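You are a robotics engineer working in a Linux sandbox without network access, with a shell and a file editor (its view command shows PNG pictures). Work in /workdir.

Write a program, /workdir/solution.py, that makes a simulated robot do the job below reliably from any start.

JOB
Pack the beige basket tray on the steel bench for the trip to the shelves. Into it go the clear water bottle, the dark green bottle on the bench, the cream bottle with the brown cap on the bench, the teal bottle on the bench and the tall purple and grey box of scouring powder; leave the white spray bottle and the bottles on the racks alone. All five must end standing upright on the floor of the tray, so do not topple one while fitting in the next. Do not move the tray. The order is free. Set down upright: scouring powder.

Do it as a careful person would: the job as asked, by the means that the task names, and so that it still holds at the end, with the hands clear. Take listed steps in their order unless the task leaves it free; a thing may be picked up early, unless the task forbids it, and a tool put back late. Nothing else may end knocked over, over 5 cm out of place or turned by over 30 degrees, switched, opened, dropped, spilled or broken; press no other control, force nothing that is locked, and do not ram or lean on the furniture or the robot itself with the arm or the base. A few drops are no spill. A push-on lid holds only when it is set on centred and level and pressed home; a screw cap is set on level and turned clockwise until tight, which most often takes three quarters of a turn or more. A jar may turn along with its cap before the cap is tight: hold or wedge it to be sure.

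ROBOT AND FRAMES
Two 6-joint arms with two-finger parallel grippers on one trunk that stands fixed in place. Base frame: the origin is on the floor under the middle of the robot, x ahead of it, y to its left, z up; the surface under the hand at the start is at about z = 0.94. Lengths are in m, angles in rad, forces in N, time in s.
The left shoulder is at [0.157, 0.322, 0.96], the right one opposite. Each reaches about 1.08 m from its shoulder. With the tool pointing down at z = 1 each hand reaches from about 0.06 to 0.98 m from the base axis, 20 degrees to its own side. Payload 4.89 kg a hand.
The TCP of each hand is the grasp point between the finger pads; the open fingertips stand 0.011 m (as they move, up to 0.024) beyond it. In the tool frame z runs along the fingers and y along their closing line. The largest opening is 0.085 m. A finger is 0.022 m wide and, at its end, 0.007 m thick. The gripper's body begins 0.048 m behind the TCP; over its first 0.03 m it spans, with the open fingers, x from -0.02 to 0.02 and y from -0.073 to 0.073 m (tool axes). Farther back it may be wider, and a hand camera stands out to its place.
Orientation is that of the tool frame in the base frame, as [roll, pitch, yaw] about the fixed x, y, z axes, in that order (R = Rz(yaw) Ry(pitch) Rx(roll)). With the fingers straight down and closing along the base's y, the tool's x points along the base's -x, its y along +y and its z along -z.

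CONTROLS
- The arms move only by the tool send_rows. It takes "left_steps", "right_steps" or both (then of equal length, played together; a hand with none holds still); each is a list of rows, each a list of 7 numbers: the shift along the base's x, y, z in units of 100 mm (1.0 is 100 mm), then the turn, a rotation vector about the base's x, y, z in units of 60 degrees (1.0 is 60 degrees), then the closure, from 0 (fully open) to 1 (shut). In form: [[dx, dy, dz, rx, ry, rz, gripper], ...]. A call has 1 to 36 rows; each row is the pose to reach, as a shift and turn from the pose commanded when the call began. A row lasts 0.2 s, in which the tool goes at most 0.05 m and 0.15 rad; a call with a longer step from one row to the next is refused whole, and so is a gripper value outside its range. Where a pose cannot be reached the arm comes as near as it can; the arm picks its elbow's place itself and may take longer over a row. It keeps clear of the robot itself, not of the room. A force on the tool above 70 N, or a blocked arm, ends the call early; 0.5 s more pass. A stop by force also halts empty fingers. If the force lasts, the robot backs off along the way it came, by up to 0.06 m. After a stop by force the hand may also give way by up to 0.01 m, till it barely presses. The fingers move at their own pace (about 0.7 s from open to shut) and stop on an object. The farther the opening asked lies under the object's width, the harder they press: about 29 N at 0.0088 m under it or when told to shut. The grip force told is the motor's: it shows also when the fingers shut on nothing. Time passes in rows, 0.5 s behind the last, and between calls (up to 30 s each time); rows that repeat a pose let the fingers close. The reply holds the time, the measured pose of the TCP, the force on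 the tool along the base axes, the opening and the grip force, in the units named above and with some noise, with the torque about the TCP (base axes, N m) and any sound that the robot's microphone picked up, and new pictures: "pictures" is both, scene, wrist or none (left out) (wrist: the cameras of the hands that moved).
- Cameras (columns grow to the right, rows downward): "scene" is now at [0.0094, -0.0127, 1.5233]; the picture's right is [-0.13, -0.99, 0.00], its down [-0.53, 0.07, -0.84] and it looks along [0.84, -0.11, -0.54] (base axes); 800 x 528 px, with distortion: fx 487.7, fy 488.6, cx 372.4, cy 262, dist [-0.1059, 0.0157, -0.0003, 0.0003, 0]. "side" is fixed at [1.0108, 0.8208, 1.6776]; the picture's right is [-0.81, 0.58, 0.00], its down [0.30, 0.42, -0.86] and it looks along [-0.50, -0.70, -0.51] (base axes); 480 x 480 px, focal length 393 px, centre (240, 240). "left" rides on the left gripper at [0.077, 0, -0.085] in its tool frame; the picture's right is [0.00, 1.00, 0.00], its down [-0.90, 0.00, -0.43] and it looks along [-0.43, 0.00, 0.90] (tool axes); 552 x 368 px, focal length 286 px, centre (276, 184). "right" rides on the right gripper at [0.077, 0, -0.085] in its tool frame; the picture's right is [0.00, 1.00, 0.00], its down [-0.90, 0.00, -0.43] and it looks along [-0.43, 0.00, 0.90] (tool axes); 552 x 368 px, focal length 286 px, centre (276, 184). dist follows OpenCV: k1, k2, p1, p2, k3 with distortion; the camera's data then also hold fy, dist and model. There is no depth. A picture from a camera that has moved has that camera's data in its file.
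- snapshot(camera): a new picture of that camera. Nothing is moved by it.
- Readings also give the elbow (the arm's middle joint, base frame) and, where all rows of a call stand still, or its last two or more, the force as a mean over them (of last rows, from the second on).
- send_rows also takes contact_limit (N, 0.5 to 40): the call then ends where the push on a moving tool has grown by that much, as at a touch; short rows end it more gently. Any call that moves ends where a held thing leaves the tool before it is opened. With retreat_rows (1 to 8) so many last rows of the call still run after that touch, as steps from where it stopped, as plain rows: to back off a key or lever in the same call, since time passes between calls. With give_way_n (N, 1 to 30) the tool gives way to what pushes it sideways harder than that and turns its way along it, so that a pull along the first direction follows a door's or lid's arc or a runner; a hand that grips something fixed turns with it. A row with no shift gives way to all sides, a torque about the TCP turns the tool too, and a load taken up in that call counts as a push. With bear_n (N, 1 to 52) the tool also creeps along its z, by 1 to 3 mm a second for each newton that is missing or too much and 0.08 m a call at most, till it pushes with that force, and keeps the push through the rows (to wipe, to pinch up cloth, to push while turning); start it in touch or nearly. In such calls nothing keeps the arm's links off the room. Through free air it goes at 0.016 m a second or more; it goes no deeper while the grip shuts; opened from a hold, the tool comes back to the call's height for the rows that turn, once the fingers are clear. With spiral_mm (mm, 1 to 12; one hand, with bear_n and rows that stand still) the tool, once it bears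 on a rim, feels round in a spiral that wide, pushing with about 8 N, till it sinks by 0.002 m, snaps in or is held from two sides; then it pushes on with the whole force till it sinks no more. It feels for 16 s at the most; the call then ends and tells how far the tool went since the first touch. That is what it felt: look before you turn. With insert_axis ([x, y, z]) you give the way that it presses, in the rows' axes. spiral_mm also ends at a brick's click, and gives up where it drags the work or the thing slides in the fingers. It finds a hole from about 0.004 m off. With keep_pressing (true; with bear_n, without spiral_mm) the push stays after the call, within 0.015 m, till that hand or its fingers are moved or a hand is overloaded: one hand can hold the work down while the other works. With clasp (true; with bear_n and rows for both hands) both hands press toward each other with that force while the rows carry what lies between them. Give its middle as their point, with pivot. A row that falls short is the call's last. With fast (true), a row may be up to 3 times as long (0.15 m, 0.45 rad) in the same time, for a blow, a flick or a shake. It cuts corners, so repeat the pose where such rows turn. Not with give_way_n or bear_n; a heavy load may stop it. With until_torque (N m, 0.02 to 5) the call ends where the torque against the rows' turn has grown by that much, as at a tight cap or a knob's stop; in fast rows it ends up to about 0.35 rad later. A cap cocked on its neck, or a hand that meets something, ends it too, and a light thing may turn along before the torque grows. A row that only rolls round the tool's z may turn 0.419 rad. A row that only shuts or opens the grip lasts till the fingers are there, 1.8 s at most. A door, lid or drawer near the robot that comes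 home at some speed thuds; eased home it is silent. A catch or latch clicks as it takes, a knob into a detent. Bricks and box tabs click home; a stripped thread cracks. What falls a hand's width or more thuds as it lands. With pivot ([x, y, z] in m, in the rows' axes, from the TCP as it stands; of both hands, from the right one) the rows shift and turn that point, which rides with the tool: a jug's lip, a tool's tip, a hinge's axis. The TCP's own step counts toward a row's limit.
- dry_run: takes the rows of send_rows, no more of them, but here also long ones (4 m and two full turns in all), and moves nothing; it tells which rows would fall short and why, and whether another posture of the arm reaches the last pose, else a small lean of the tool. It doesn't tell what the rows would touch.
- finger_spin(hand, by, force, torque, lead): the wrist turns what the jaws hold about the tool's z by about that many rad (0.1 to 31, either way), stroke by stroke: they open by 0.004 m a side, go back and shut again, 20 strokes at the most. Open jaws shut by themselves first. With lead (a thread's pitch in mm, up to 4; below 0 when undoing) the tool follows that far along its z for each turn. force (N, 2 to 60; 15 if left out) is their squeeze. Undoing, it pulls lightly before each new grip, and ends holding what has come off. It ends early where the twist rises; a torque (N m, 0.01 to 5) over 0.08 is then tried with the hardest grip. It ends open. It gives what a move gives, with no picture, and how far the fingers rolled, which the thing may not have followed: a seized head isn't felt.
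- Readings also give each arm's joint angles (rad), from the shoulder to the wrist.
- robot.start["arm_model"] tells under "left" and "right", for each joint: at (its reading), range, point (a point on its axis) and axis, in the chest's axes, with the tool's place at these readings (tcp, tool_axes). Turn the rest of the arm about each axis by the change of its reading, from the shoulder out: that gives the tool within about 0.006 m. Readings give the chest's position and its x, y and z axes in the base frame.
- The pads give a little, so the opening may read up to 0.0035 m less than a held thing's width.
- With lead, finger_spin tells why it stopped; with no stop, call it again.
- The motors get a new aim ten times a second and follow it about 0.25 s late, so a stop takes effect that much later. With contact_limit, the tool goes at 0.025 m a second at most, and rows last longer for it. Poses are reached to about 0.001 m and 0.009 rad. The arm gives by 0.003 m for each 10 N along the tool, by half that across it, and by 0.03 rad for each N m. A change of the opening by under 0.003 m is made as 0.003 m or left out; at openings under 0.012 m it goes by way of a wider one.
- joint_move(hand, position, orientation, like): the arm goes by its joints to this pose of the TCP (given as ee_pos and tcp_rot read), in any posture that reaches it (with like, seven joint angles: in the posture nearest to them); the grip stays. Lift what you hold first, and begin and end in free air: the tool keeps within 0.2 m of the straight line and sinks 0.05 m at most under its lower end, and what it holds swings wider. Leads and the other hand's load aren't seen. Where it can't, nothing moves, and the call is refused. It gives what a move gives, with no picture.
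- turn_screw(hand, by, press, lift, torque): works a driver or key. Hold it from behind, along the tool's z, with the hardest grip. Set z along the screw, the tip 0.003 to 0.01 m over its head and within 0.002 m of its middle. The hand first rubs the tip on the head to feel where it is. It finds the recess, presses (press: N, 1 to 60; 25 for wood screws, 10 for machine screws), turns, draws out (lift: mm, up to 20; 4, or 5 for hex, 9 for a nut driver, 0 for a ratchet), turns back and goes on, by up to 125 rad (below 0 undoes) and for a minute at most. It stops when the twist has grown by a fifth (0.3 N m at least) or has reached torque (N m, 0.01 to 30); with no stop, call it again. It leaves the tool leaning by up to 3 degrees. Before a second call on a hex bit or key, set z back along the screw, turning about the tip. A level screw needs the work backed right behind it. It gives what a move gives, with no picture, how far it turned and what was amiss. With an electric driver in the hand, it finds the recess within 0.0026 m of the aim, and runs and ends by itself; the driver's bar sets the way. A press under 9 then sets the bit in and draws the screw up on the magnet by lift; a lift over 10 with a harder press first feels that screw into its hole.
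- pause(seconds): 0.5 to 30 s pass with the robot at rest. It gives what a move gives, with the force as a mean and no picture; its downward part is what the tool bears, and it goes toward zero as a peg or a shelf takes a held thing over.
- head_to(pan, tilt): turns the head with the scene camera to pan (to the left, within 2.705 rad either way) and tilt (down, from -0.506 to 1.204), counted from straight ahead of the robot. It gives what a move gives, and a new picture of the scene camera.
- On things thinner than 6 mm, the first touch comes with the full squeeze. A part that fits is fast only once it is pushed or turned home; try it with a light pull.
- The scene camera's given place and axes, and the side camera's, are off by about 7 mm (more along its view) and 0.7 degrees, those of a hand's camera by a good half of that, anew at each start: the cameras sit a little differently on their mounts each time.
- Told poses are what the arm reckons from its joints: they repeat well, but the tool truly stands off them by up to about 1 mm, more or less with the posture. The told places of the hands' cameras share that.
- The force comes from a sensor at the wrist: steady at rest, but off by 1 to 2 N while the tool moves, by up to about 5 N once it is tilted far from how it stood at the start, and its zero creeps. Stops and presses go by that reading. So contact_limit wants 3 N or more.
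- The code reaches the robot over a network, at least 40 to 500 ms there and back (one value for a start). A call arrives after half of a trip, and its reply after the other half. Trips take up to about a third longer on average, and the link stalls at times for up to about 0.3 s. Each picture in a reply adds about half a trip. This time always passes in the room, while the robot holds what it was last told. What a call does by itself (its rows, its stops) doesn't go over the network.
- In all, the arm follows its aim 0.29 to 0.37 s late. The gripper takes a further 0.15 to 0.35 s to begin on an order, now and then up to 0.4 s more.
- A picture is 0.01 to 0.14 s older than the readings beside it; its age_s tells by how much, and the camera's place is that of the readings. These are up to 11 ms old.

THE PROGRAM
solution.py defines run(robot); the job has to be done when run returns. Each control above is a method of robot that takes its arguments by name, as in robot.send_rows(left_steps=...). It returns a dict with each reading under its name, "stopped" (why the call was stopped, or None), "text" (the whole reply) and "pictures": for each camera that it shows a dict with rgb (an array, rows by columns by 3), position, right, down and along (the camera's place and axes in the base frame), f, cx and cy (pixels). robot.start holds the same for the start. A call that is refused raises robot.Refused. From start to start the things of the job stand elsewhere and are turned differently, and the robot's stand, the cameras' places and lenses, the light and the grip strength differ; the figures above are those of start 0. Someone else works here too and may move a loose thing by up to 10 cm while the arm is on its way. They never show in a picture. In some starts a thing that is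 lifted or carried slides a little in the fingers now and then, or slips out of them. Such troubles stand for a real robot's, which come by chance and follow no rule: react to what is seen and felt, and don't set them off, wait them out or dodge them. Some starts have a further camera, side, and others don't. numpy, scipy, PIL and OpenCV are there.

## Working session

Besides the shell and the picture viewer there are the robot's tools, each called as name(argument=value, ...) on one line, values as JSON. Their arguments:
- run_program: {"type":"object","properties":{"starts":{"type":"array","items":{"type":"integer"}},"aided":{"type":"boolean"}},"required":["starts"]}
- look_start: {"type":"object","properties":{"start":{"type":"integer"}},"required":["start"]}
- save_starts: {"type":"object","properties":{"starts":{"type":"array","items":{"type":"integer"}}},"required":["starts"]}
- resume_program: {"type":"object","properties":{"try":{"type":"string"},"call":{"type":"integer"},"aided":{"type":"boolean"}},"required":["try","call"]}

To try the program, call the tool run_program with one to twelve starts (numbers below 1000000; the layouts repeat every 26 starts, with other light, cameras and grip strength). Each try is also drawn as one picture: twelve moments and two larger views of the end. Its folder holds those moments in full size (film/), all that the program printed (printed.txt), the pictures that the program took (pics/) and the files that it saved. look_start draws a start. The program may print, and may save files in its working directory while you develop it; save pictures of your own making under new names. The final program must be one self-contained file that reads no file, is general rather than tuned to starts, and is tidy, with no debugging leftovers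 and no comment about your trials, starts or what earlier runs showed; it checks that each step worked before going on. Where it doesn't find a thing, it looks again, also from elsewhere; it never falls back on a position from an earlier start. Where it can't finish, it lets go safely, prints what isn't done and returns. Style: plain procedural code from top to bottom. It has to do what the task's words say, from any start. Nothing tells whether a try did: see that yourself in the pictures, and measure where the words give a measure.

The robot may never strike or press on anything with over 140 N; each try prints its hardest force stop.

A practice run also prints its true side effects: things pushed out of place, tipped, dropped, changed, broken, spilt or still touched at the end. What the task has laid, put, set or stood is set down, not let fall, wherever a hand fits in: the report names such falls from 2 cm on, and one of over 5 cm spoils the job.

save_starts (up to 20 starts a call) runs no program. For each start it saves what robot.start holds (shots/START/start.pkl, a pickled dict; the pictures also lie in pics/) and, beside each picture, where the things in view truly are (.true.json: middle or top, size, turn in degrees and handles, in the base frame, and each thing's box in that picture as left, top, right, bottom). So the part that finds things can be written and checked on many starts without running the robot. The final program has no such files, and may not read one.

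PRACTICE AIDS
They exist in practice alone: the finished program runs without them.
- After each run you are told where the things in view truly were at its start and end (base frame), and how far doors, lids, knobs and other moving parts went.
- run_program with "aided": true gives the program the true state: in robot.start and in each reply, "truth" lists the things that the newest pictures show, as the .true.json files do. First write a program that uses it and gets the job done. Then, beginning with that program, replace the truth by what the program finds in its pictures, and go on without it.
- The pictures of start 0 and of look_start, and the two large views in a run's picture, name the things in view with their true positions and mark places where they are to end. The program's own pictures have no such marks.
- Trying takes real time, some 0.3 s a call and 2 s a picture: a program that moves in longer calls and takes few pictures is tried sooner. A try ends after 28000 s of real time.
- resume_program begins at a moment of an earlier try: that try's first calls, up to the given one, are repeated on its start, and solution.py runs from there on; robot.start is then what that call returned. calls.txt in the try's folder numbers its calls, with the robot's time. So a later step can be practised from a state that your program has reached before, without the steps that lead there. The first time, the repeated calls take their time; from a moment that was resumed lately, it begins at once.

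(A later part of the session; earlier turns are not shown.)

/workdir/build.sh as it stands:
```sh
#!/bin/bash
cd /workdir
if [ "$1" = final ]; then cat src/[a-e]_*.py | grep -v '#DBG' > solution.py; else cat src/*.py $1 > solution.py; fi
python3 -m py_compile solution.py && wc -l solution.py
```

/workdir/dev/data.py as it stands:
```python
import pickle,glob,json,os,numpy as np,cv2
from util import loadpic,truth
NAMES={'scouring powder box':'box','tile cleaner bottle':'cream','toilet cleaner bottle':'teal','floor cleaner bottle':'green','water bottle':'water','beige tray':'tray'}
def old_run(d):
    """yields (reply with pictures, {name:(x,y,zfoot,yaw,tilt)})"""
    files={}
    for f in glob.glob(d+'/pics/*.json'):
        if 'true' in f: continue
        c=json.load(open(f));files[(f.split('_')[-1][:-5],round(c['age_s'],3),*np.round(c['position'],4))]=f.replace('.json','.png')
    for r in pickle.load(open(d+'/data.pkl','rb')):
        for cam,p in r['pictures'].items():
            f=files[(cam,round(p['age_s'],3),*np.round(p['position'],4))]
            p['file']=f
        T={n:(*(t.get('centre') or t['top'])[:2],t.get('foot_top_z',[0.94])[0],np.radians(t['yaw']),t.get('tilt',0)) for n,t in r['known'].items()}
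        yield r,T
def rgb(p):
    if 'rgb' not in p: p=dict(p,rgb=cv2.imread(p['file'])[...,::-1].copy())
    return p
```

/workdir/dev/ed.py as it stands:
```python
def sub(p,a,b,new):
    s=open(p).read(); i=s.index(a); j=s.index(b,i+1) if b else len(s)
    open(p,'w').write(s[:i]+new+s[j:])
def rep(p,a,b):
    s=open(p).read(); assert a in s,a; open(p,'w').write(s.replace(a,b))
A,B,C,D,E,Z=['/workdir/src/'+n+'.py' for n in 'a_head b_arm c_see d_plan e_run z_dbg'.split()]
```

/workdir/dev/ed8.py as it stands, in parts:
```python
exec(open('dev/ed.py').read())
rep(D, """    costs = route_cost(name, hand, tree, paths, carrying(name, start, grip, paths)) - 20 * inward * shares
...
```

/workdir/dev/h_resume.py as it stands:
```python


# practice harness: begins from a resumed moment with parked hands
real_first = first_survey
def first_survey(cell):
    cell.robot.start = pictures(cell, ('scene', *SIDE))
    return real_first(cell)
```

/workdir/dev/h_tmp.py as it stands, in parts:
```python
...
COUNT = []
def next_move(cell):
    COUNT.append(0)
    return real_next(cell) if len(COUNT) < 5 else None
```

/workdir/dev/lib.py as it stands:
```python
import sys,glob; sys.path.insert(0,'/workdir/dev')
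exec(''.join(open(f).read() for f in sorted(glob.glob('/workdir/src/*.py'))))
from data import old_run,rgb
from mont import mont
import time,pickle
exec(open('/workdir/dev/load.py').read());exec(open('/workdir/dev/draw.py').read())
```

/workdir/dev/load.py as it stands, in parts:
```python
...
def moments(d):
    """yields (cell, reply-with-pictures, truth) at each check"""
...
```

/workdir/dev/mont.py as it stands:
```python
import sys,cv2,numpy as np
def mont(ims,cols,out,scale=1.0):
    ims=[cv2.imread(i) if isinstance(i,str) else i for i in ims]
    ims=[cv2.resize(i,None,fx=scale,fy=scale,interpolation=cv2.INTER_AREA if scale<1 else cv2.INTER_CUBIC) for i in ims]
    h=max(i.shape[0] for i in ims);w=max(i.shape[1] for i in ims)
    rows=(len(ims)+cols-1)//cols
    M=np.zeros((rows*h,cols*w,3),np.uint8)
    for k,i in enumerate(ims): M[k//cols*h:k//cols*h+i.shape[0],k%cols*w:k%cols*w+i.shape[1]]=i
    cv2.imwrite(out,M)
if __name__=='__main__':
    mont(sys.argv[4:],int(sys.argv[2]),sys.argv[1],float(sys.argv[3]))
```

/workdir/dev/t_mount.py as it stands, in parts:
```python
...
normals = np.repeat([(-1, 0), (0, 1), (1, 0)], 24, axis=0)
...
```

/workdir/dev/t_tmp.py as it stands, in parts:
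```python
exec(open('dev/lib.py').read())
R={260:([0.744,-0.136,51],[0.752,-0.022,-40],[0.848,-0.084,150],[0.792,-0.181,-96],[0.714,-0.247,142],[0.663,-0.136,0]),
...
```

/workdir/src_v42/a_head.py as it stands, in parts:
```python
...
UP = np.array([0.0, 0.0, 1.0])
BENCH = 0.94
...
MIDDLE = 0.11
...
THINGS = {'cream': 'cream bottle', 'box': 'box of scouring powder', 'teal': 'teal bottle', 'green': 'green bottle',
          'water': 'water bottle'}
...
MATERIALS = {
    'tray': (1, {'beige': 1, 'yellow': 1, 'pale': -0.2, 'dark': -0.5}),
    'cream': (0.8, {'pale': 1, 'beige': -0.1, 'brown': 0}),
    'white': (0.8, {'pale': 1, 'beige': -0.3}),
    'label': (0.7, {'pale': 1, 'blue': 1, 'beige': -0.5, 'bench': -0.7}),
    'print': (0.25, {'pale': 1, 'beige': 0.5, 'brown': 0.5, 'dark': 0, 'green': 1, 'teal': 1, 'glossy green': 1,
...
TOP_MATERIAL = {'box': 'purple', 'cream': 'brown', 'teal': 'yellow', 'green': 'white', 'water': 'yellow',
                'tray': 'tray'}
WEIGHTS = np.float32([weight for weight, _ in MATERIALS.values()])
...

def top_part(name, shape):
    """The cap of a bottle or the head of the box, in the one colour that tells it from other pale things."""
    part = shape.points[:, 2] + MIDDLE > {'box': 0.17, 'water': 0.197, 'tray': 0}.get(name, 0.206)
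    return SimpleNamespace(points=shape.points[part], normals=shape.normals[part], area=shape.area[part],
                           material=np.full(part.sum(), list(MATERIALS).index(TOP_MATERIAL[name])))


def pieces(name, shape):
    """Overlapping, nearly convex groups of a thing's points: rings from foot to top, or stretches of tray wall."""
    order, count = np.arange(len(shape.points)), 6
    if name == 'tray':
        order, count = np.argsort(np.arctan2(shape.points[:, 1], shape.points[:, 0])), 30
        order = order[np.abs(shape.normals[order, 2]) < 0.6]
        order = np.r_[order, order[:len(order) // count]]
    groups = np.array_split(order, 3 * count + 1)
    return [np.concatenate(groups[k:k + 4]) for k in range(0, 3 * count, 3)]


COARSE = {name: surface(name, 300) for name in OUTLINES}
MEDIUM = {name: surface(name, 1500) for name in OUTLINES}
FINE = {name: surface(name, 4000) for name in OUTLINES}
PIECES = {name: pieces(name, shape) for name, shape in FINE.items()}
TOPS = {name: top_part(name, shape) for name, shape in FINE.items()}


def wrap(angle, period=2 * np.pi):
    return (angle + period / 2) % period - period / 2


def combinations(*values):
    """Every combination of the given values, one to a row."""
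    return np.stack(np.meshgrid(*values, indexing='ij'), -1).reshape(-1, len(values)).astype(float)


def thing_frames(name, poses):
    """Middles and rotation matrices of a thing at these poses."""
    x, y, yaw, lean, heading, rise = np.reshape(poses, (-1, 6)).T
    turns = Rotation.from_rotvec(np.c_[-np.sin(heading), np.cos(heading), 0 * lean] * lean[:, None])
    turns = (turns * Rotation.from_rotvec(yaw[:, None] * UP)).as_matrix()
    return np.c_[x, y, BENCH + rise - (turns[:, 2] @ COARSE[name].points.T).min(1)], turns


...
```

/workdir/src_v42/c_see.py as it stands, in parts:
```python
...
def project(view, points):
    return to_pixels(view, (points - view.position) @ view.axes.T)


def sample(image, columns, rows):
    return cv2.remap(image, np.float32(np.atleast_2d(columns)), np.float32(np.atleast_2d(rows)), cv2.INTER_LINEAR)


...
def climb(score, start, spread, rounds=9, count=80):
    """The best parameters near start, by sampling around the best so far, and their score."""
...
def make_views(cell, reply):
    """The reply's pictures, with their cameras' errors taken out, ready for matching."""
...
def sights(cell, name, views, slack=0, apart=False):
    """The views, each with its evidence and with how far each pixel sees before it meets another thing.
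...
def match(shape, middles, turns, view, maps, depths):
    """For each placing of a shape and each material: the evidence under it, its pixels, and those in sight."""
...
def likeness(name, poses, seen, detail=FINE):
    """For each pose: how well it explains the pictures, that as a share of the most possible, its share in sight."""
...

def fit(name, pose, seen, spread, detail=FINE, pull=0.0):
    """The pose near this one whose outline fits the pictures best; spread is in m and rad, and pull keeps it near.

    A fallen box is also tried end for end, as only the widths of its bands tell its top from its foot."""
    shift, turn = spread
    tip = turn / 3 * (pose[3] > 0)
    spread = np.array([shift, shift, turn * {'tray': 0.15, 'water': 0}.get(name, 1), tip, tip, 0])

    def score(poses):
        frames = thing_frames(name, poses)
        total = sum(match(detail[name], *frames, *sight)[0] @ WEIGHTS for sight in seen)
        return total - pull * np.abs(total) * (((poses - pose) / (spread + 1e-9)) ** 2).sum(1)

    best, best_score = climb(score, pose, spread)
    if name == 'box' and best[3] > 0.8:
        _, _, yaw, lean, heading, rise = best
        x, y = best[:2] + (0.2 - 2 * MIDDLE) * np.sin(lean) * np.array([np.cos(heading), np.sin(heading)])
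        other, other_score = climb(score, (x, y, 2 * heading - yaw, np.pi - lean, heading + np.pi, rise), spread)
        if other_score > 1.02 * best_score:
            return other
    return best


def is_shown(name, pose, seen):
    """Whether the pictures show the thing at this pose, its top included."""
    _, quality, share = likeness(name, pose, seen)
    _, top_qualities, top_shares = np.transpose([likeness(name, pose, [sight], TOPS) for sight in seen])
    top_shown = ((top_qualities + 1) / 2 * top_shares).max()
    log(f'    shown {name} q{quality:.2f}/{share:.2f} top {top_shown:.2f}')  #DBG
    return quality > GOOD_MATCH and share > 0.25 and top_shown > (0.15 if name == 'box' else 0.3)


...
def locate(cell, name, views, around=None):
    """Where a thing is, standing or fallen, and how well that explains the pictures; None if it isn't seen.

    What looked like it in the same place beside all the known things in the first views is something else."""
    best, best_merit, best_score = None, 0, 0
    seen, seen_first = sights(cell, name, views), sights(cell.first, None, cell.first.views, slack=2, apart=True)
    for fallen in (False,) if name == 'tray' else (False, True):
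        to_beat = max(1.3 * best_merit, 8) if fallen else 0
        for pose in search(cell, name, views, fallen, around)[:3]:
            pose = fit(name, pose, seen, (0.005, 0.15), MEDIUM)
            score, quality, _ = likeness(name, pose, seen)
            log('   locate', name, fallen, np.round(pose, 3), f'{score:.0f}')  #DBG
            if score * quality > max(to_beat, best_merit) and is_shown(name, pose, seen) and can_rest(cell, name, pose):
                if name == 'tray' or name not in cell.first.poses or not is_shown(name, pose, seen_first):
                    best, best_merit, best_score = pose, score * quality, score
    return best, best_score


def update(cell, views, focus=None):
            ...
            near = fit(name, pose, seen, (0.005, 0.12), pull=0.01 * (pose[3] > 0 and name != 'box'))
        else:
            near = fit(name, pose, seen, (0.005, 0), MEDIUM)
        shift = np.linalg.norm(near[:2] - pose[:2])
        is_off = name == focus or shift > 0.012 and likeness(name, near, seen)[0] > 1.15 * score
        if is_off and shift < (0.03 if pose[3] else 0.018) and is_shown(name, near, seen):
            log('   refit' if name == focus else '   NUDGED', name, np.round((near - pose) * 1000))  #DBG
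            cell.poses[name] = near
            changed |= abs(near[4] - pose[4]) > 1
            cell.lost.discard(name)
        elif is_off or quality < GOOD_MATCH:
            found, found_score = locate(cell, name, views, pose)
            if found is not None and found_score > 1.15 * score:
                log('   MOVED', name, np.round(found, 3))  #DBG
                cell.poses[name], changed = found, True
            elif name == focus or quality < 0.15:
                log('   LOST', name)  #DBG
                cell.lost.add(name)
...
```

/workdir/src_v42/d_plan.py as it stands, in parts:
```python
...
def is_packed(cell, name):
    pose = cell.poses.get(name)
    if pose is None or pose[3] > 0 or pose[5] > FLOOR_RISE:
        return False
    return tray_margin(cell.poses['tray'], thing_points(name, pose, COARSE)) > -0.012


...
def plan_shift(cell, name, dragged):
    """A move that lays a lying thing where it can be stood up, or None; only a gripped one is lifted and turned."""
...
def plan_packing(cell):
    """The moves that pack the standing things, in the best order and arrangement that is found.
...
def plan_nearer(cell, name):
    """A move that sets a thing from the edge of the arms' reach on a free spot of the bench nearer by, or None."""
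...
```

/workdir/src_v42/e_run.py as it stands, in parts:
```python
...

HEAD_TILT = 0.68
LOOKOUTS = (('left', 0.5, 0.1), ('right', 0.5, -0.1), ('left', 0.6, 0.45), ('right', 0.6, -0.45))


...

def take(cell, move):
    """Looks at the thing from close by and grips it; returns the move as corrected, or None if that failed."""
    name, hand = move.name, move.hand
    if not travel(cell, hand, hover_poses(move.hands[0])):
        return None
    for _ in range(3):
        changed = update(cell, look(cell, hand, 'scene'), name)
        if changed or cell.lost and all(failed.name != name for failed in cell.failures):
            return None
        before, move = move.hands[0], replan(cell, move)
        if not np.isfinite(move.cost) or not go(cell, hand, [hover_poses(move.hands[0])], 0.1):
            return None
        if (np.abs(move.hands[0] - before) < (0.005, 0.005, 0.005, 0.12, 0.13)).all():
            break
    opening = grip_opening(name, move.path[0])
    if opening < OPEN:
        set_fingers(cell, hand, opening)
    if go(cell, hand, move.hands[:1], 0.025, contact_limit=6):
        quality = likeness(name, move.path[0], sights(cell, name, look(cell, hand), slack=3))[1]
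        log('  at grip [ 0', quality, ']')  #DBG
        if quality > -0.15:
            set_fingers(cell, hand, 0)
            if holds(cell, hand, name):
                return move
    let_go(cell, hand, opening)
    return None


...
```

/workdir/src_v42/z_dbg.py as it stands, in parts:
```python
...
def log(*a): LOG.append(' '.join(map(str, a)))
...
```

```bash
cd /workdir && d=$(ls -d runs/*_start277 | tail -1); echo $d; sed -n '/FOUND box/,$p' $d/log.txt | grep -v "^    t=" | cut -c1-175 | head -60
```

```text
runs/045_start277
   FOUND box [0.928 0.182 3.292 1.599 3.301 0.   ]
   err tray -3,-5,-1 | cream -0,-6,-0 | teal -6,-5,0 | green -2,-3,2 | water -1,-2,0 | box -12,-6,-0 lean 92/90
MOVE box left c9.6 [0.856 0.17  0.982 0.159 0.96 ] [0.662 0.26  4.192 0.    4.201 0.   ] -0.64
  look ['left', 'scene'] tray q0.65/0.87 cream q0.74/1.00 teal q0.71/1.00 green q0.51/0.07 water q0.00/0.00 box q0.71/1.00
    shown box q0.84/1.00 top 0.90
   refit box [  1.   1. -33.  96. -51.   0.]
   err tray -3,-5,-1 | cream -0,-6,-0 | teal -6,-5,0 | green -2,-3,2 | water -1,-2,0 | box -10,-5,-2 lean 97/90
  at grip [ 0 0.8710311 ]
  handled box True
  look ['scene', 'left', 'right'] tray q0.40/0.87 cream q0.70/1.00 teal q0.61/1.00 green q0.70/1.00 water q0.69/1.00 box q0.43/1.00
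   locate box False [0.68  0.293 1.004 0.    0.    0.   ] 180
    shown box q0.78/1.00 top 0.85
   locate box False [0.68  0.293 1.007 0.    0.    0.   ] 180
   locate box False [0.68  0.292 1.008 0.    0.    0.   ] 180
   locate box True [ 0.679  0.293  0.999 -0.009  0.777  0.   ] 180
   locate box True [0.68  0.293 1.008 0.    1.228 0.   ] 180
   locate box True [0.68  0.292 2.578 0.015 2.605 0.   ] 179
   MOVED box [0.68  0.293 1.004 0.    0.    0.   ]
   err tray -3,-5,-1 | cream -0,-6,-0 | teal -6,-5,0 | green -2,-3,2 | water -1,-2,0 | box -0,-2,-0 lean 0/180
MOVE cream right c0.6 [ 0.727 -0.081  1.165  0.47   0.3  ] [ 0.725 -0.067  1.479  0.     0.     0.003] 0.3
  look ['right', 'scene'] tray q0.71/0.87 cream q0.62/1.00 teal q0.71/1.00 green q0.00/0.00 water q0.71/0.95 box q0.66/1.00
    shown cream q0.76/1.00 top 0.92
   refit cream [ 3.  7. 69.  0.  0.  0.]
   err tray -3,-5,-1 | cream 2,1,4 | teal -6,-5,0 | green -2,-3,2 | water -1,-2,0 | box -0,-2,-0 lean 0/180
  look ['right', 'scene'] tray q0.71/0.87 cream q0.76/1.00 teal q0.72/1.00 green q0.00/0.00 water q0.71/0.94 box q0.66/1.00
    shown cream q0.76/1.00 top 0.92
   refit cream [-0. -0.  9.  0.  0.  0.]
   err tray -3,-5,-1 | cream 2,1,4 | teal -6,-5,0 | green -2,-3,2 | water -1,-2,0 | box -0,-2,-0 lean 0/180
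  at grip [ 0 0.9116443 ]
  look ['right', 'scene'] tray q0.71/0.97 teal q0.73/1.00 green q0.00/0.00 water q0.71/0.95 box q0.69/1.00
   err tray -3,-5,-1 | cream -1,1,4 | teal -6,-5,0 | green -2,-3,2 | water -1,-2,0 | box -0,-2,-0 lean 0/180
  look ['right', 'scene'] tray q0.72/0.96 teal q0.73/1.00 green q0.00/0.00 water q0.70/0.94 box q0.68/1.00
   err tray -3,-5,-1 | cream 1,3,5 | teal -6,-5,0 | green -2,-3,2 | water -1,-2,0 | box -0,-2,-0 lean 0/180
  handled cream True
  look ['scene', 'left', 'right'] tray q0.40/0.87 cream q0.57/1.00 teal q0.63/1.00 green q0.71/1.00 water q0.69/1.00 box q0.78/1.00
   err tray -3,-5,-1 | cream 2,1,5 | teal -6,-5,0 | green -2,-3,2 | water -1,-2,0 | box -0,-2,-0 lean 0/180
MOVE box left c1.7 [ 0.68   0.293  1.107 -0.567  0.   ] [ 0.638 -0.003  1.275  0.     0.     0.003] 0.0
  look ['left', 'scene'] tray q0.44/0.87 cream q0.56/1.00 teal q0.71/1.00 green q0.52/0.09 water q0.24/0.16 box q0.83/1.00
    shown box q0.82/1.00 top 0.93
   refit box [-1.  2. 30.  0.  0.  0.]
   err tray -3,-5,-1 | cream 2,1,5 | teal -6,-5,0 | green -2,-3,2 | water -1,-2,0 | box -1,-0,1 lean 0/180
  at grip [ 0 0.86922747 ]
  look ['left', 'scene'] tray q0.44/0.87 cream q0.58/1.00 teal q0.72/1.00 green q0.52/0.10 water q0.21/0.15
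   locate cream False [ 0.714 -0.074  2.059  0.     0.     0.   ] 84
    shown cream q0.69/1.00 top 0.75
    shown cream q-0.10/0.18 top 0.02
   locate cream False [ 0.714 -0.074  2.059  0.     0.     0.   ] 84
    shown cream q0.70/1.00 top 0.75
    shown cream q-0.10/0.18 top 0.02
   locate cream False [0.642 0.047 2.916 0.    0.    0.   ] 7
   locate cream True [ 0.7   -0.068  5.213  0.172  5.93   0.   ] 96
   locate cream True [ 0.684 -0.067  5.761  0.545  6.131  0.   ] 90
   locate cream True [ 0.687 -0.07  -2.15   0.369  0.002  0.   ] 89
   MOVED cream [ 0.714 -0.074  2.059  0.     0.     0.   ]
   err tray -3,-5,-1 | cream -9,-6,38 | teal -6,-5,0 | green -2,-3,2 | water -1,-2,0 | box -1,1,1 lean 0/180
  look ['left', 'scene'] tray q0.43/0.86 cream q0.69/1.00 teal q0.71/1.00 green q0.53/0.10 water q0.20/0.15
   err tray -3,-5,-1 | cream -9,-6,38 | teal -6,-5,0 | green -2,-3,2 | water -1,-2,0 | box -0,2,1 lean 0/180
  look ['left', 'scene'] tray q0.40/0.80 cream q0.62/0.79 teal q0.71/1.00 green q0.54/0.10 water q0.00/0.00
   err tray -3,-5,-1 | cream -9,-6,38 | teal -6,-5,0 | green -2,-3,2 | water -1,-2,0 | box -0,1,1 lean 0/180
  handled box True
```

```bash
cd /workdir && ls runs/045_start277/pics | grep png | tr '\n' ' '; python3 - <<'E'
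import cv2,numpy as np,glob
a=[cv2.imread(f'runs/043_start277/pics/{n}.png') for n in ('056_left','065_left')]
s=cv2.imread('runs/043_start277/pics/051_scene.png'); l=cv2.imread('runs/043_start277/pics/052_left.png')
s=cv2.resize(s[110:233,220:404],(552,368),interpolation=cv2.INTER_CUBIC)
cv2.imwrite('dev/m.png',np.vstack([np.hstack(a),np.hstack([s,l])]))
E
```

```text
054_scene.png 055_left.png 056_right.png 059_scene.png 060_scene.png 061_left.png 062_right.png 065_left.png 066_scene.png 070_left.png 080_scene.png 081_left.png 082_right.png 085_right.png 086_scene.png 088_right.png 089_scene.png 092_right.png 096_right.png 097_scene.png 099_right.png 100_scene.png 106_scene.png 107_left.png 108_right.png 110_left.png 111_scene.png 114_left.png 118_left.png 119_scene.png 121_left.png 122_scene.png 124_left.png 125_scene.png 131_scene.png 132_left.png 133_right.png 135_right.png 136_scene.png 138_right.png 139_scene.png 142_right.png 145_right.png 146_scene.png 148_right.png 149_scene.png 154_scene.png 155_left.png 156_right.png 
```

View /workdir/dev/m.png

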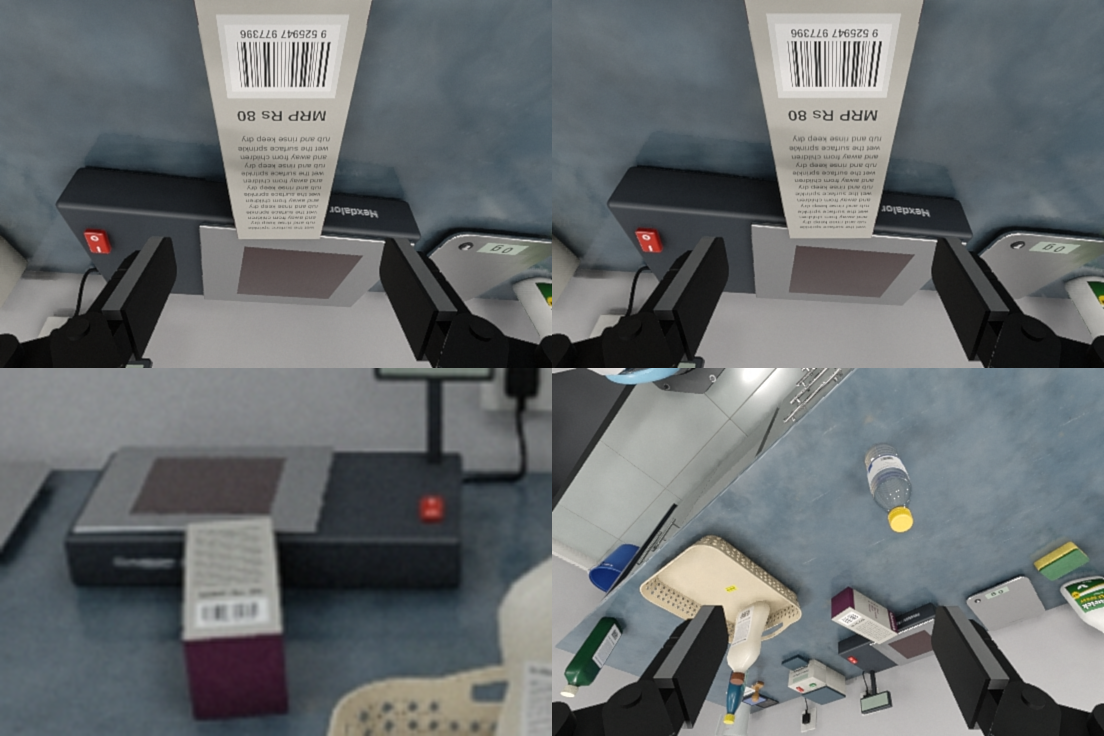

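```bash
cd /workdir && cat dev/load.py; cat dev/draw.py | head -20; python3 - <<'E'
import pickle,glob
for f in sorted(glob.glob('runs/*/data.pkl')):
    try: D=pickle.load(open(f,'rb'))
    except Exception as e: continue
    R=[r for r in D if r.get('pictures') and 'box' in r.get('known',{}) and 40<r['known']['box'].get('tilt',0)<140]
    if R:
        keys=[]
        for r in R:
            t=r['known']['box'];k=(round(t['centre'][0],2),round(t['centre'][1],2),t['yaw'],t['tilt'])
            if k not in keys: keys.append(k)
        print(f[5:-9],len(R),keys[:4]); ex=t
print(ex)
E
```

```text
import pickle,glob,json
def fake_reply():
    r={}
    for h in SIDE:
        p=park_pose(h);r[h+'_ee_pos']=p[:3];r[h+'_tcp_rot']=Rotation.from_matrix(tool_axes(p)).as_euler('xyz');r[h+'_width']=0.085
    return r
def moments(d):
    """yields (cell, reply-with-pictures, truth) at each check"""
    files={}
    for f in sorted(glob.glob(d+'/pics/*.json')):
        if 'true' in f: continue
        c=json.load(open(f));files.setdefault((f.split('_')[-1][:-5],round(c['age_s'],3),*np.round(c['position'],4)),[]).append(f.replace('.json','.png'))
    pics={};state=None;first=None
    for r in pickle.load(open(d+'/data.pkl','rb')):
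        if 'cell' in r:
            cell=SimpleNamespace(**r['cell']);cell.failures=[];cell.lost=set();cell.placed=set();cell.dropped=set()
            cell.reply=state or fake_reply()
            if pics: last=pics
            reply={**cell.reply,'pictures':{c:rgb(p) for c,p in last.items()}}
            if first is None: first=SimpleNamespace(poses=dict(cell.poses),views=make_views(cell,reply))
            cell.first=first
            yield cell,reply,r['known'];pics={}
        else:
            if r.get('state'): state=r['state'];pics={} if r.get('first') else pics
            for cam,p in r['pictures'].items():
                p['file']=files[(cam,round(p['age_s'],3),*np.round(p['position'],4))].pop(0);pics[cam]=p
def true_pose(n,t):
    c=(t.get('centre') or t['top']);return np.array([c[0],c[1],np.radians(t['yaw']),0,0,0])
def overlay(v,rgb,poses,k=2):
    im=cv2.resize(rgb[...,::-1],None,fx=k,fy=k,interpolation=cv2.INTER_CUBIC)
    for n,p in poses.items():
        P=thing_points(n,p);ok=(P-v.position)@v.axes[2]>0.03
        uv=np.c_[project(v,P)]
        for m in set(FINE[n].material):
            if list(MATERIALS)[m] in('print','card'):continue
            sel=ok&(FINE[n].material==m)
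            if sel.sum()>3: cv2.polylines(im,[cv2.convexHull(np.int32(np.round((uv[sel]+.5)*k-.5)))],True,(0,0,255),1)
    return im
005_start9 9 [(0.56, 0.21, -156.0, 90)]
019_start200 33 [(0.66, 0.18, -120.0, 90)]
019_start203 6 [(0.72, 0.37, -134.0, 90)]
019_start207 6 [(0.76, 0.38, -151.0, 90)]
021_start214 3 [(0.78, 0.28, -112.0, 90)]
022_start214 26 [(0.78, 0.28, -112.0, 90)]
023_start214 24 [(0.78, 0.28, -112.0, 90), (0.79, 0.34, -133.0, 90), (0.74, 0.36, -139.0, 90), (0.74, 0.36, -141.0, 90)]
024_start214 24 [(0.78, 0.28, -112.0, 90), (0.73, 0.35, 133.0, 90), (0.67, 0.36, 133.0, 90)]
025_start200 14 [(0.67, 0.21, -105.0, 90), (0.76, 0.27, 39.0, 90)]
025_start216 23 [(0.57, 0.28, 90.0, 90)]
025_start217 12 [(0.74, 0.25, -158.0, 90), (0.82, 0.23, 59.0, 90)]
025_start219 6 [(0.62, 0.37, -31.0, 90)]
025_start221 19 [(0.75, 0.23, 130.0, 90), (0.77, 0.29, 32.0, 90), (0.82, 0.3, -139.0, 90), (0.83, 0.3, 27.0, 90)]
045_start277 9 [(0.94, 0.19, 99.0, 90)]
{'name': 'scouring powder box', 'centre': [0.94, 0.188, 0.977], 'size': [0.075, 0.075, 0.2], 'yaw': 99.0, 'tilt': 90, 'foot_top_z': [0.94, 1.015]}
```

```bash
cd /workdir && cat > dev/t_boxset.py <<'E'
exec(open('dev/lib.py').read())
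SET=[]
for d in '019_start200 019_start203 019_start207 021_start214 022_start214 023_start214 024_start214 025_start200 025_start216 025_start217 025_start219 025_start221 045_start277'.split():
    last=None
    try:
      for cell,reply,known in moments('runs/'+d):
        t=known.get('box'); p=cell.poses.get('box')
        if not t or t.get('tilt')!=90 or p is None or p[3]<1 or cell.held=='box' or np.hypot(*(p[:2]-t['centre'][:2]))>0.04: continue
        key=tuple(v['file'] for v in reply['pictures'].values())
        if key==last: continue
        last=key
        SET.append(dict(run=d,cell={k:getattr(cell,k) for k in ('poses','errors','bench','held')},reply=reply,truth=t))
    except Exception as e: print(d,repr(e))
pickle.dump(SET,open('dev/boxset.pkl','wb'))
groups={}
for k,s in enumerate(SET): groups.setdefault((s['run'][4:],round(s['truth']['centre'][0],2),round(s['truth']['centre'][1],2)),[]).append(k)
tiles=[]
for g,ks in groups.items():
    # the sharpest rectified view of the upper face
    p=SET[ks[0]]['cell']['poses']['box'];t=SET[ks[0]]['truth'];h=np.radians(t['yaw']);h=p[4]+wrap(h-p[4],np.pi/2)
    if abs(wrap(h-p[4]))>0.25: h=p[4]
    a=np.array([np.cos(h),np.sin(h),0]);b=np.cross(UP,a)
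    S,T=np.meshgrid(np.arange(-125,125)*.001,np.arange(-55,55)*.001)
    P=np.r_[t['centre'][:2],BENCH+.075]+S[...,None]*a-T[...,None]*b
    best=None
    for k in ks:
        cell=SimpleNamespace(**SET[k]['cell'])
        for v,pic in zip(make_views(cell,SET[k]['reply']),SET[k]['reply']['pictures'].values()):
            c,r=project(v,P);ok=(sample(v.depths,c,r)>0)
            q=ok.mean()**6*abs(np.gradient(c,axis=0)*np.gradient(r,axis=1)-np.gradient(c,axis=1)*np.gradient(r,axis=0))[ok].mean() if ok.any() else 0
            if best is None or q>best[0]: best=(q,sample(pic['rgb'][...,::-1].copy(),c,r))
    im=best[1].copy();cv2.putText(im,f'{len(tiles)}',(2,12),0,.45,(0,255,255),1);tiles.append(im)
    print(len(tiles)-1,g,len(ks),round(h,2))
    for k in ks: SET[k]['group']=len(tiles)-1;SET[k]['heading']=h
pickle.dump(SET,open('dev/boxset.pkl','wb'))
while len(tiles)%4: tiles.append(0*tiles[0])
cv2.imwrite('dev/m.png',np.vstack([np.hstack(tiles[i:i+4]) for i in range(0,len(tiles),4)]))
E
timeout 550 python3 dev/t_boxset.py
```

```text
0 ('start200', 0.66, 0.18) 13 5.76
1 ('start203', 0.72, 0.37) 2 2.37
2 ('start207', 0.76, 0.38) 2 2.08
3 ('start214', 0.78, 0.28) 14 5.9
4 ('start214', 0.79, 0.34) 2 5.53
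5 ('start214', 0.74, 0.36) 4 5.43
6 ('start214', 0.73, 0.35) 2 3.89
7 ('start214', 0.67, 0.36) 3 3.89
8 ('start200', 0.67, 0.21) 2 6.02
9 ('start200', 0.76, 0.27) 3 8.53
10 ('start216', 0.57, 0.28) 9 5.88
11 ('start217', 0.74, 0.25) 2 5.1
12 ('start217', 0.82, 0.23) 2 2.6
13 ('start219', 0.62, 0.37) 2 5.74
14 ('start221', 0.75, 0.23) 2 5.88
15 ('start221', 0.77, 0.29) 1 8.41
16 ('start221', 0.83, 0.3) 1 2.04
17 ('start221', 0.86, 0.31) 3 2.06
18 ('start277', 0.94, 0.19) 2 3.3
```

View /workdir/dev/m.png

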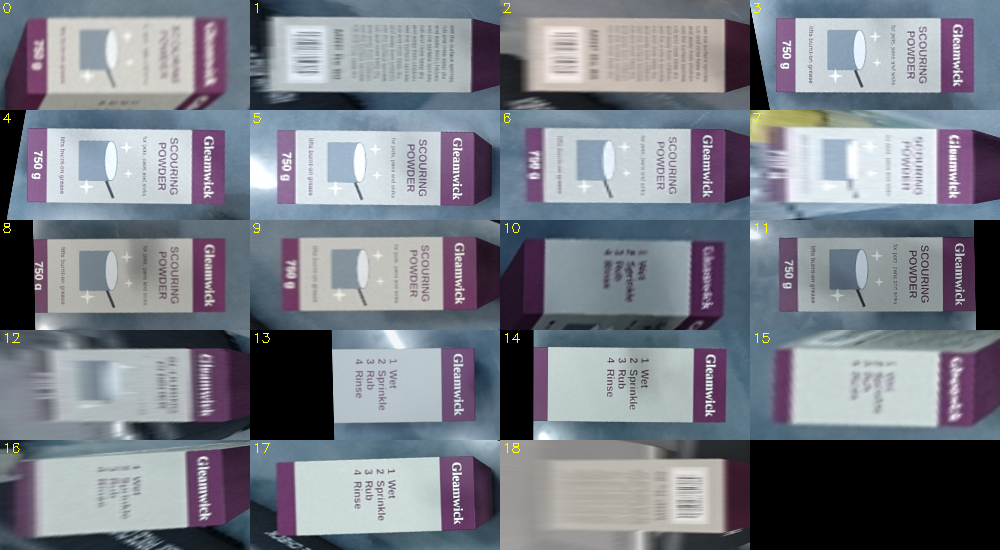

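```bash
cd /workdir && cat > dev/t_way.py <<'E'
exec(open('dev/lib.py').read())
SET=pickle.load(open('dev/boxset.pkl','rb'))
def printed(shape):
    x, y, z = ((shape.points + MIDDLE * UP) * 1000).T
    names = np.select([(z > 199.9) | (z < 0.1), (x > 37) & (np.abs(y) < 22) & (z > 22) & (z < 50), x > 37, (z > 167) | (z < 20)], ['purple', 'print', 'card', 'purple'], 'card')
    return SimpleNamespace(**{**vars(shape), 'material': np.array([list(MATERIALS).index(m) for m in names])})
PRINTED={'box':printed(FINE['box'])}
def end_for_end(pose):
    _, _, yaw, lean, heading, rise = pose
    x, y = pose[:2] + (0.2 - 2 * MIDDLE) * np.sin(lean) * np.array([np.cos(heading), np.sin(heading)])
    return np.array([x, y, 2 * heading - yaw, np.pi - lean, heading + np.pi, rise])
def diffs(pose,seen):
    steps=np.arange(-4,5)*0.002
    tries=pose+combinations(steps,steps,np.arange(4)*np.pi/2,0,0,0)
    others=np.array([end_for_end(p) for p in tries])
    return [(likeness('box',tries,[s],PRINTED)[0].max(),likeness('box',others,[s],PRINTED)[0].max()) for s in seen]
for s in SET:
    cell=SimpleNamespace(**s['cell']);views=make_views(cell,s['reply']);seen=sights(cell,'box',views)
    right=s['heading']+np.pi*(s['group']==18);out=[]
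    p=cell.poses['box']
    for start in (p,end_for_end(p)):
        spread=np.array([.005,.005,.15,.05,.05,0])
        q=climb(lambda P:sum(match(MEDIUM['box'],*thing_frames('box',P),*x)[0]@WEIGHTS for x in seen),start,spread)[0]
        sign=1 if abs(wrap(q[4]-right))<1.5 else -1
        t=time.time();d=np.array(diffs(q,seen));t=time.time()-t
        out.append((sign,d))
    print(s['group'],''.join(v.camera[0] for v in views),' | '.join(f"{'ok' if g>0 else 'rv'} {g*(d[:,0]-d[:,1]).sum():5.1f} of {d[:,0].sum():3.0f} "+str(np.round(g*(d[:,0]-d[:,1]),0).astype(int).tolist()) for g,d in sorted(out,key=lambda o:-o[0])))
print(t)
E
timeout 570 python3 dev/t_way.py
```

```text
0 slr ok  37.5 of 169 [22, 8, 7] | rv  37.6 of 132 [23, 8, 7]
0 rs ok  23.0 of 107 [0, 23] | rv  18.9 of  77 [0, 19]
0 rs ok  22.9 of 107 [0, 23] | rv  18.0 of  77 [0, 18]
0 rs ok  22.6 of 103 [0, 23] | rv  16.6 of  73 [0, 17]
0 slr ok  34.6 of 164 [22, 8, 5] | rv  34.7 of 128 [22, 8, 5]
0 rs ok  30.0 of 121 [7, 23] | rv  26.4 of  84 [6, 20]
0 rs ok  30.2 of 123 [7, 23] | rv  27.4 of  88 [6, 21]
0 rs ok  23.3 of 107 [0, 23] | rv  19.5 of  77 [0, 19]
0 slr ok  34.0 of 165 [22, 7, 4] | rv  34.8 of 129 [22, 8, 5]
0 ls ok  32.2 of 209 [10, 22] | rv  31.8 of 176 [10, 22]
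0 ls ok  33.8 of 211 [13, 21] | rv  32.9 of 176 [12, 21]
0 ls ok  48.5 of 203 [31, 18] | rv  43.1 of 148 [27, 16]
0 slr ok  33.2 of 180 [22, 7, 4] | rv  33.1 of 146 [23, 6, 4]
1 slr ok   5.0 of 129 [6, -1, 0] | rv   4.7 of 124 [6, -1, 0]
1 ls ok   8.0 of 287 [1, 7] | rv   6.5 of 280 [0, 7]
2 slr ok   9.4 of  97 [6, 3, 0] | rv   9.4 of  88 [6, 4, 0]
2 ls ok   9.6 of 258 [3, 6] | rv   5.6 of 250 [-1, 6]
3 slr ok  23.6 of 140 [12, 9, 2] | rv  23.4 of 117 [12, 9, 2]
3 ls ok  72.2 of 218 [62, 10] | rv  72.8 of 146 [61, 12]
3 slr ok  22.6 of 140 [12, 8, 3] | rv  21.9 of 117 [11, 8, 3]
3 ls ok  73.4 of 217 [63, 11] | rv  71.6 of 146 [60, 11]
3 slr ok  22.9 of 140 [11, 9, 3] | rv  22.8 of 117 [11, 9, 3]
3 ls ok  69.4 of 211 [59, 10] | rv  69.6 of 145 [58, 12]
3 slr ok  23.3 of 141 [12, 9, 3] | rv  22.9 of 118 [11, 9, 3]
3 ls ok  71.2 of 218 [61, 10] | rv  71.0 of 146 [59, 12]
3 slr ok  23.5 of 141 [12, 9, 3] | rv  22.9 of 117 [11, 9, 3]
3 slr ok  23.9 of 140 [12, 10, 3] | rv  23.5 of 117 [12, 9, 2]
3 ls ok  71.8 of 218 [61, 11] | rv  73.9 of 147 [62, 12]
4 slr ok  25.8 of 144 [15, 10, 1] | rv  26.5 of 119 [15, 10, 1]
4 ls ok  70.5 of 224 [56, 14] | rv  68.4 of 153 [54, 14]
5 slr ok  28.7 of 138 [17, 12, 0] | rv  29.6 of 109 [18, 12, 0]
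5 ls ok  26.4 of 222 [20, 7] | rv  -5.5 of 193 [-9, 3]
5 ls ok  28.4 of 225 [21, 7] | rv  -9.6 of 189 [-13, 3]
5 slr ok  29.2 of 138 [17, 12, 0] | rv  29.6 of 108 [18, 12, 0]
3 slr ok  23.2 of 140 [12, 9, 3] | rv  23.2 of 117 [12, 9, 2]
3 ls ok  39.4 of 212 [32, 7] | rv  63.5 of 181 [51, 12]
3 ls ok  63.9 of 251 [53, 11] | rv  58.8 of 192 [47, 12]
6 slr ok  17.5 of 135 [2, 16, 0] | rv  13.5 of 121 [1, 13, 0]
6 ls ok   8.9 of 243 [10, -1] | rv -11.1 of 228 [-10, -1]
7 slr ok  18.5 of 139 [2, 17, 0] | rv  15.1 of 124 [0, 15, 0]
7 ls ok   2.8 of 197 [2, 0] | rv  -3.1 of 194 [-4, 0]
7 ls ok   5.5 of 206 [5, 0] | rv  -5.1 of 203 [-5, 0]
8 slr ok  33.8 of 166 [19, 8, 6] | rv  32.3 of 131 [19, 7, 6]
8 ls ok  50.3 of 260 [33, 17] | rv  78.8 of 182 [61, 18]
9 slr ok  24.8 of 180 [16, 2, 7] | rv  17.8 of 156 [11, 0, 6]
9 ls ok  27.0 of 292 [7, 20] | rv  -7.3 of 268 [-21, 13]
9 ls ok  29.1 of 290 [9, 20] | rv  -9.1 of 266 [-22, 13]
10 slr ok  52.8 of 191 [26, 18, 9] | rv  38.6 of 146 [19, 12, 7]
10 rs ok  18.9 of  89 [0, 19] | rv  20.9 of  78 [0, 21]
10 rs ok  18.8 of  89 [0, 19] | rv  20.7 of  75 [0, 21]
10 rs ok  41.4 of 119 [15, 26] | rv  12.5 of  82 [6, 6]
10 slr ok  52.5 of 190 [26, 18, 9] | rv  39.6 of 145 [19, 13, 7]
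10 rs ok  18.9 of  89 [0, 19] | rv  20.4 of  78 [0, 20]
10 rs ok  19.0 of  89 [0, 19] | rv  19.7 of  80 [0, 20]
10 rs ok  37.0 of 155 [10, 26] | rv  24.7 of 127 [8, 17]
10 slr ok  52.2 of 190 [25, 18, 9] | rv  39.8 of 145 [20, 13, 7]
11 slr ok  34.5 of 165 [23, 11, 0] | rv  34.5 of 129 [23, 12, 0]
11 ls ok  74.0 of 279 [51, 23] | rv  14.3 of 177 [1, 13]
12 slr ok  15.2 of 170 [9, 1, 5] | rv  10.6 of 155 [6, -1, 6]
12 ls ok  -1.7 of 153 [-5, 3] | rv  -0.3 of 153 [-2, 2]
13 slr ok  35.0 of 167 [20, 15, 0] | rv  30.8 of 131 [17, 14, 0]
13 ls ok  38.5 of 165 [38, 1] | rv  14.9 of 128 [14, 0]
14 slr ok  26.4 of 159 [11, 11, 5] | rv  25.7 of 131 [10, 11, 5]
14 ls ok  48.1 of 198 [46, 2] | rv  -0.2 of 178 [-2, 2]
15 slr ok  19.8 of 134 [10, 6, 4] | rv  11.9 of 114 [7, 2, 4]
16 ls ok  16.0 of 265 [7, 9] | rv   1.4 of 250 [-7, 9]
17 slr ok  18.0 of 150 [10, 4, 4] | rv  11.0 of 130 [7, 1, 3]
17 ls ok  26.4 of 284 [17, 9] | rv -28.1 of 254 [-30, 2]
17 ls ok  23.4 of 276 [14, 9] | rv -29.5 of 244 [-30, 1]
18 slr ok   3.2 of 129 [0, 3, 0] | rv   3.4 of 125 [0, 3, 0]
18 ls ok   1.6 of 209 [2, 0] | rv   3.4 of 211 [3, 0]
0.647721529006958
```

```bash
cd /workdir && python3 - <<'E'
exec(open('dev/ed.py').read())
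sub(A,'def top_part(','def pieces(','''def top_part(name, shape):
    """The cap of a bottle, or the box's head and base, in the one colour that tells it from other pale things."""
    height = shape.points[:, 2] + MIDDLE
    part = height > {'box': 0.17, 'water': 0.197, 'tray': 0}.get(name, 0.206)
    part |= (name == 'box') & (height < 0.0001)
    return SimpleNamespace(points=shape.points[part], normals=shape.normals[part], area=shape.area[part],
                           material=np.full(part.sum(), list(MATERIALS).index(TOP_MATERIAL[name])))


def printed_box(shape):
    """The box face by face: three have purple bands, and the back has none but a bar code near its foot."""
    x, y, z = (shape.points + MIDDLE * UP).T * 1000
    is_back, is_code = (x > 37) & (z > 0.1) & (z < 199.9), (np.abs(y) < 22) & (z > 22) & (z < 50)
    names = np.select([is_back & is_code, is_back, (z > 167) | (z < 20)], ['print', 'card', 'purple'], 'card')
    return SimpleNamespace(**{**vars(shape), 'material': np.array([list(MATERIALS).index(m) for m in names])})


''')
rep(A,"TOPS = {name: top_part(name, shape) for name, shape in FINE.items()}\n","TOPS = {name: top_part(name, shape) for name, shape in FINE.items()}\nPRINTED = {'box': printed_box(FINE['box'])}\n")
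sub(C,'def fit(','def is_shown(','''def fit(name, pose, seen, spread, detail=FINE, pull=0.0):
    """The pose near this one whose outline fits the pictures best; spread is in m and rad, and pull keeps it near."""
    shift, turn = spread
    tip = turn / 3 * (pose[3] > 0)
    spread = np.array([shift, shift, turn * {'tray': 0.15, 'water': 0}.get(name, 1), tip, tip, 0])

    def score(poses):
        frames = thing_frames(name, poses)
        total = sum(match(detail[name], *frames, *sight)[0] @ WEIGHTS for sight in seen)
        return total - pull * np.abs(total) * (((poses - pose) / (spread + 1e-9)) ** 2).sum(1)

    return climb(score, pose, spread)[0]


def right_way_round(pose, seen):
    """A fallen box's pose, or the same end for end if its print fits that better; each view is matched by itself."""
    _, _, yaw, lean, heading, rise = pose
    x, y = pose[:2] + (0.2 - 2 * MIDDLE) * np.sin(lean) * np.array([np.cos(heading), np.sin(heading)])
    other = np.array([x, y, 2 * heading - yaw, np.pi - lean, heading + np.pi, rise])
    changes = combinations(np.arange(-4, 5) * 0.002, np.arange(-4, 5) * 0.002, np.arange(4) * np.pi / 2, 0, 0, 0)
    scores = [sum(likeness('box', way + changes, [sight], PRINTED)[0].max() for sight in seen) for way in (pose, other)]
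    log('   way round', np.round(scores, 1))  #DBG
    return fit('box', other, seen, (0.005, 0.15), MEDIUM) if scores[1] > scores[0] else pose


''')
rep(C,"""                    best, best_merit, best_score = pose, score * quality, score
""","""                    best, best_merit, best_score = pose, score * quality, score
    if name == 'box' and best is not None and best[3] > 0.8:
        best = right_way_round(best, seen)
""")
rep(C,"""            changed |= abs(near[4] - pose[4]) > 1
""","")
sub(E,'def next_move(','def take(','''def next_move(cell):
    """The next move, or None; fallen things are seen to first, as they may lie in the way of the others."""
    given_up = {name for name in THINGS if sum(failed.name == name for failed in cell.failures) >= MOST_FAILURES}
    names = [name for name in THINGS if name in cell.poses and name not in given_up]
    fallen = [name for name in names if cell.poses[name][3] > 0]
    for move in sorted((plan_move(cell, name) for name in fallen), key=lambda move: move.cost):
        if np.isfinite(move.cost):
            return move
    for name, dragged in (('box', False), ('box', True), ('cream', True), ('teal', True), ('green', True)):
        is_flat = name in fallen and abs(cell.poses[name][3] - np.pi / 2) < 0.22
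        move = plan_shift(cell, name, dragged) if is_flat and cell.dragged.count(name) < 3 else None
        if move:
            return move
    standing = set(names) - set(fallen)
    packed = {name for name in standing if is_packed(cell, name)}
    for placed in (cell.placed & packed, packed):
        cell.placed = placed | given_up
        moves = plan_packing(cell) if standing - placed else []
        for name in sorted(standing - packed - {move.name for move in moves}):
            move = plan_nearer(cell, name)
            if move:
                return move
        if moves:
            return moves[0]
    return None


''')
rep(E,"HEAD_TILT = 0.68\n","HEAD_TILT = 0.68\nMOST_FAILURES = 7\n")
E
./build.sh dev/h_resume.py
```

```text
1420 solution.py
```

resume_program(try="043_start277", call=39, aided=true)

```text
start 277: the program ran to its end; ended at 550 s after 157 calls; force stops 0; side effects: none; picture: runs/046_start277/film.png
truly, at the start (base frame, m): scouring powder box middle [0.952, 0.285, 1.04], turned 107.0 degrees; beige tray top [0.623, -0.053, 0.943], turned 178.0 degrees; tile cleaner bottle middle [0.932, -0.113, 1.051], turned 12.0 degrees; toilet cleaner bottle middle [0.908, -0.344, 1.051], turned 137.0 degrees; floor cleaner bottle middle [0.492, -0.5, 1.051], turned -49.0 degrees; water bottle middle [0.572, 0.487, 1.046], turned 118.0 degrees; lid middle [0.572, 0.487, 1.15], turned 118.0 degrees; bottle cap middle [0.492, -0.5, 1.156], turned -49.0 degrees; basket tray middle [0.623, -0.053, 0.978], turned 178.0 degrees
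truly, at the end (base frame, m): scouring powder box middle [0.638, -0.002, 1.043], turned -15.0 degrees; beige tray top [0.623, -0.053, 0.943], turned 178.0 degrees; tile cleaner bottle middle [0.722, -0.067, 1.054], turned 79.0 degrees; toilet cleaner bottle middle [0.615, -0.125, 1.054], turned 149.0 degrees; floor cleaner bottle middle [0.511, -0.111, 1.054], turned -99.0 degrees; water bottle middle [0.526, 0.017, 1.049], turned 91.0 degrees
truly, parts that move: price checker switch turns from 8 (shut) to -8 (open) degrees: 8 at the start, 8 to 8 on the way, 8 at the end; print key slides from 0 (shut) to 3 (open) mm: -0 at the start, -0 to -0 on the way, -0 at the end; kitchen scale tare button slides from 0 (shut) to 2 (open) mm: -0 at the start, -0 to -0 on the way, -0 at the end; top drawer unit drawer slides from 0 (shut) to 465 (open) mm: 0 at the start, 0 to 0 on the way, 0 at the end; second drawer unit drawer slides from 0 (shut) to 465 (open) mm: 0 at the start, 0 to 0 on the way, 0 at the end; printer switch turns from 8 (shut) to -8 (open) degrees: 8 at the start, 8 to 8 on the way, 8 at the end; printer lid turns from 0 (shut) to 100 (open) degrees: -0 at the start, -0 to -0 on the way, -0 at the end
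The box of scouring powder has fallen over and has to be stood up.
The box of scouring powder has fallen over and has to be stood up.
All five things stand upright in the tray.
cpu 116s moves 7 slips 0 FOUND:box NUDGED:box NUDGED:cream
```

```bash
cd /workdir && d=$(ls -d runs/*_start277 | tail -1); echo $d; grep -E "MOVE|FOUND|LOST|way round|refit box|handled|STOP.*blocked|box.*lean" $d/log.txt | sed 's/err tray.*| box/err box/' | cut -c1-150 | uniq | head -60
```

```text
runs/046_start277
   way round [127.9 125.4]
   FOUND box [0.947 0.187 0.185 1.54  0.162 0.   ]
   err box 7,-1,2 lean 88/90
MOVE box left c5.1 [0.937 0.185 0.998 0.162 0.4  ] [ 0.737  0.257 -2.315  1.54  -2.338  0.   ] 0.4
   refit box [-12.   3.  86. -13.  15.   0.]
   err box -5,2,6 lean 87/90
   refit box [ -2.  -1.   8.   6. -13.   0.]
   err box -8,1,7 lean 88/90
  handled box True
   err box -12,-10,1 lean 88/90
MOVE box left c5.3 [ 0.669  0.188  0.992 -2.338 -0.48 ] [ 0.697  0.304 -1.865  0.    -1.888  0.   ] 1.06
   refit box [  5.   3.  26.  58. -12.   0.]
   err box -7,-7,3 lean 92/90
   refit box [ 0.  1. -9. 25. 12.  0.]
   err box -7,-6,2 lean 93/90
  handled box True
MOVE cream right c0.6 [ 0.727 -0.081  1.165  0.471  0.3  ] [ 0.725 -0.067  1.481  0.     0.     0.003] 0.3
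  handled cream True
MOVE box left c1.6 [ 0.674  0.28   1.107 -0.278  0.   ] [ 0.637 -0.002 -1.834  0.    -1.888  0.003] 0.0
   refit box [ -4.  -6. -34.   0.   0.   0.]
   refit box [ 0. -0. -5.  0.  0.  0.]
  handled box True
MOVE teal right c1.7 [ 0.897 -0.35   1.164  0.084  0.5  ] [ 0.615 -0.126  2.585  0.     0.     0.003] 0.5
  handled teal True
MOVE green right c1.9 [ 0.49  -0.503  1.165 -0.19   0.   ] [ 0.509 -0.109  1.497  0.     0.     0.003] 0.0
  handled green True
MOVE water left c1.5 [0.568 0.485 1.156 0.128 0.3  ] [0.525 0.016 0.309 0.    0.    0.003] 0.3
  handled water True
```

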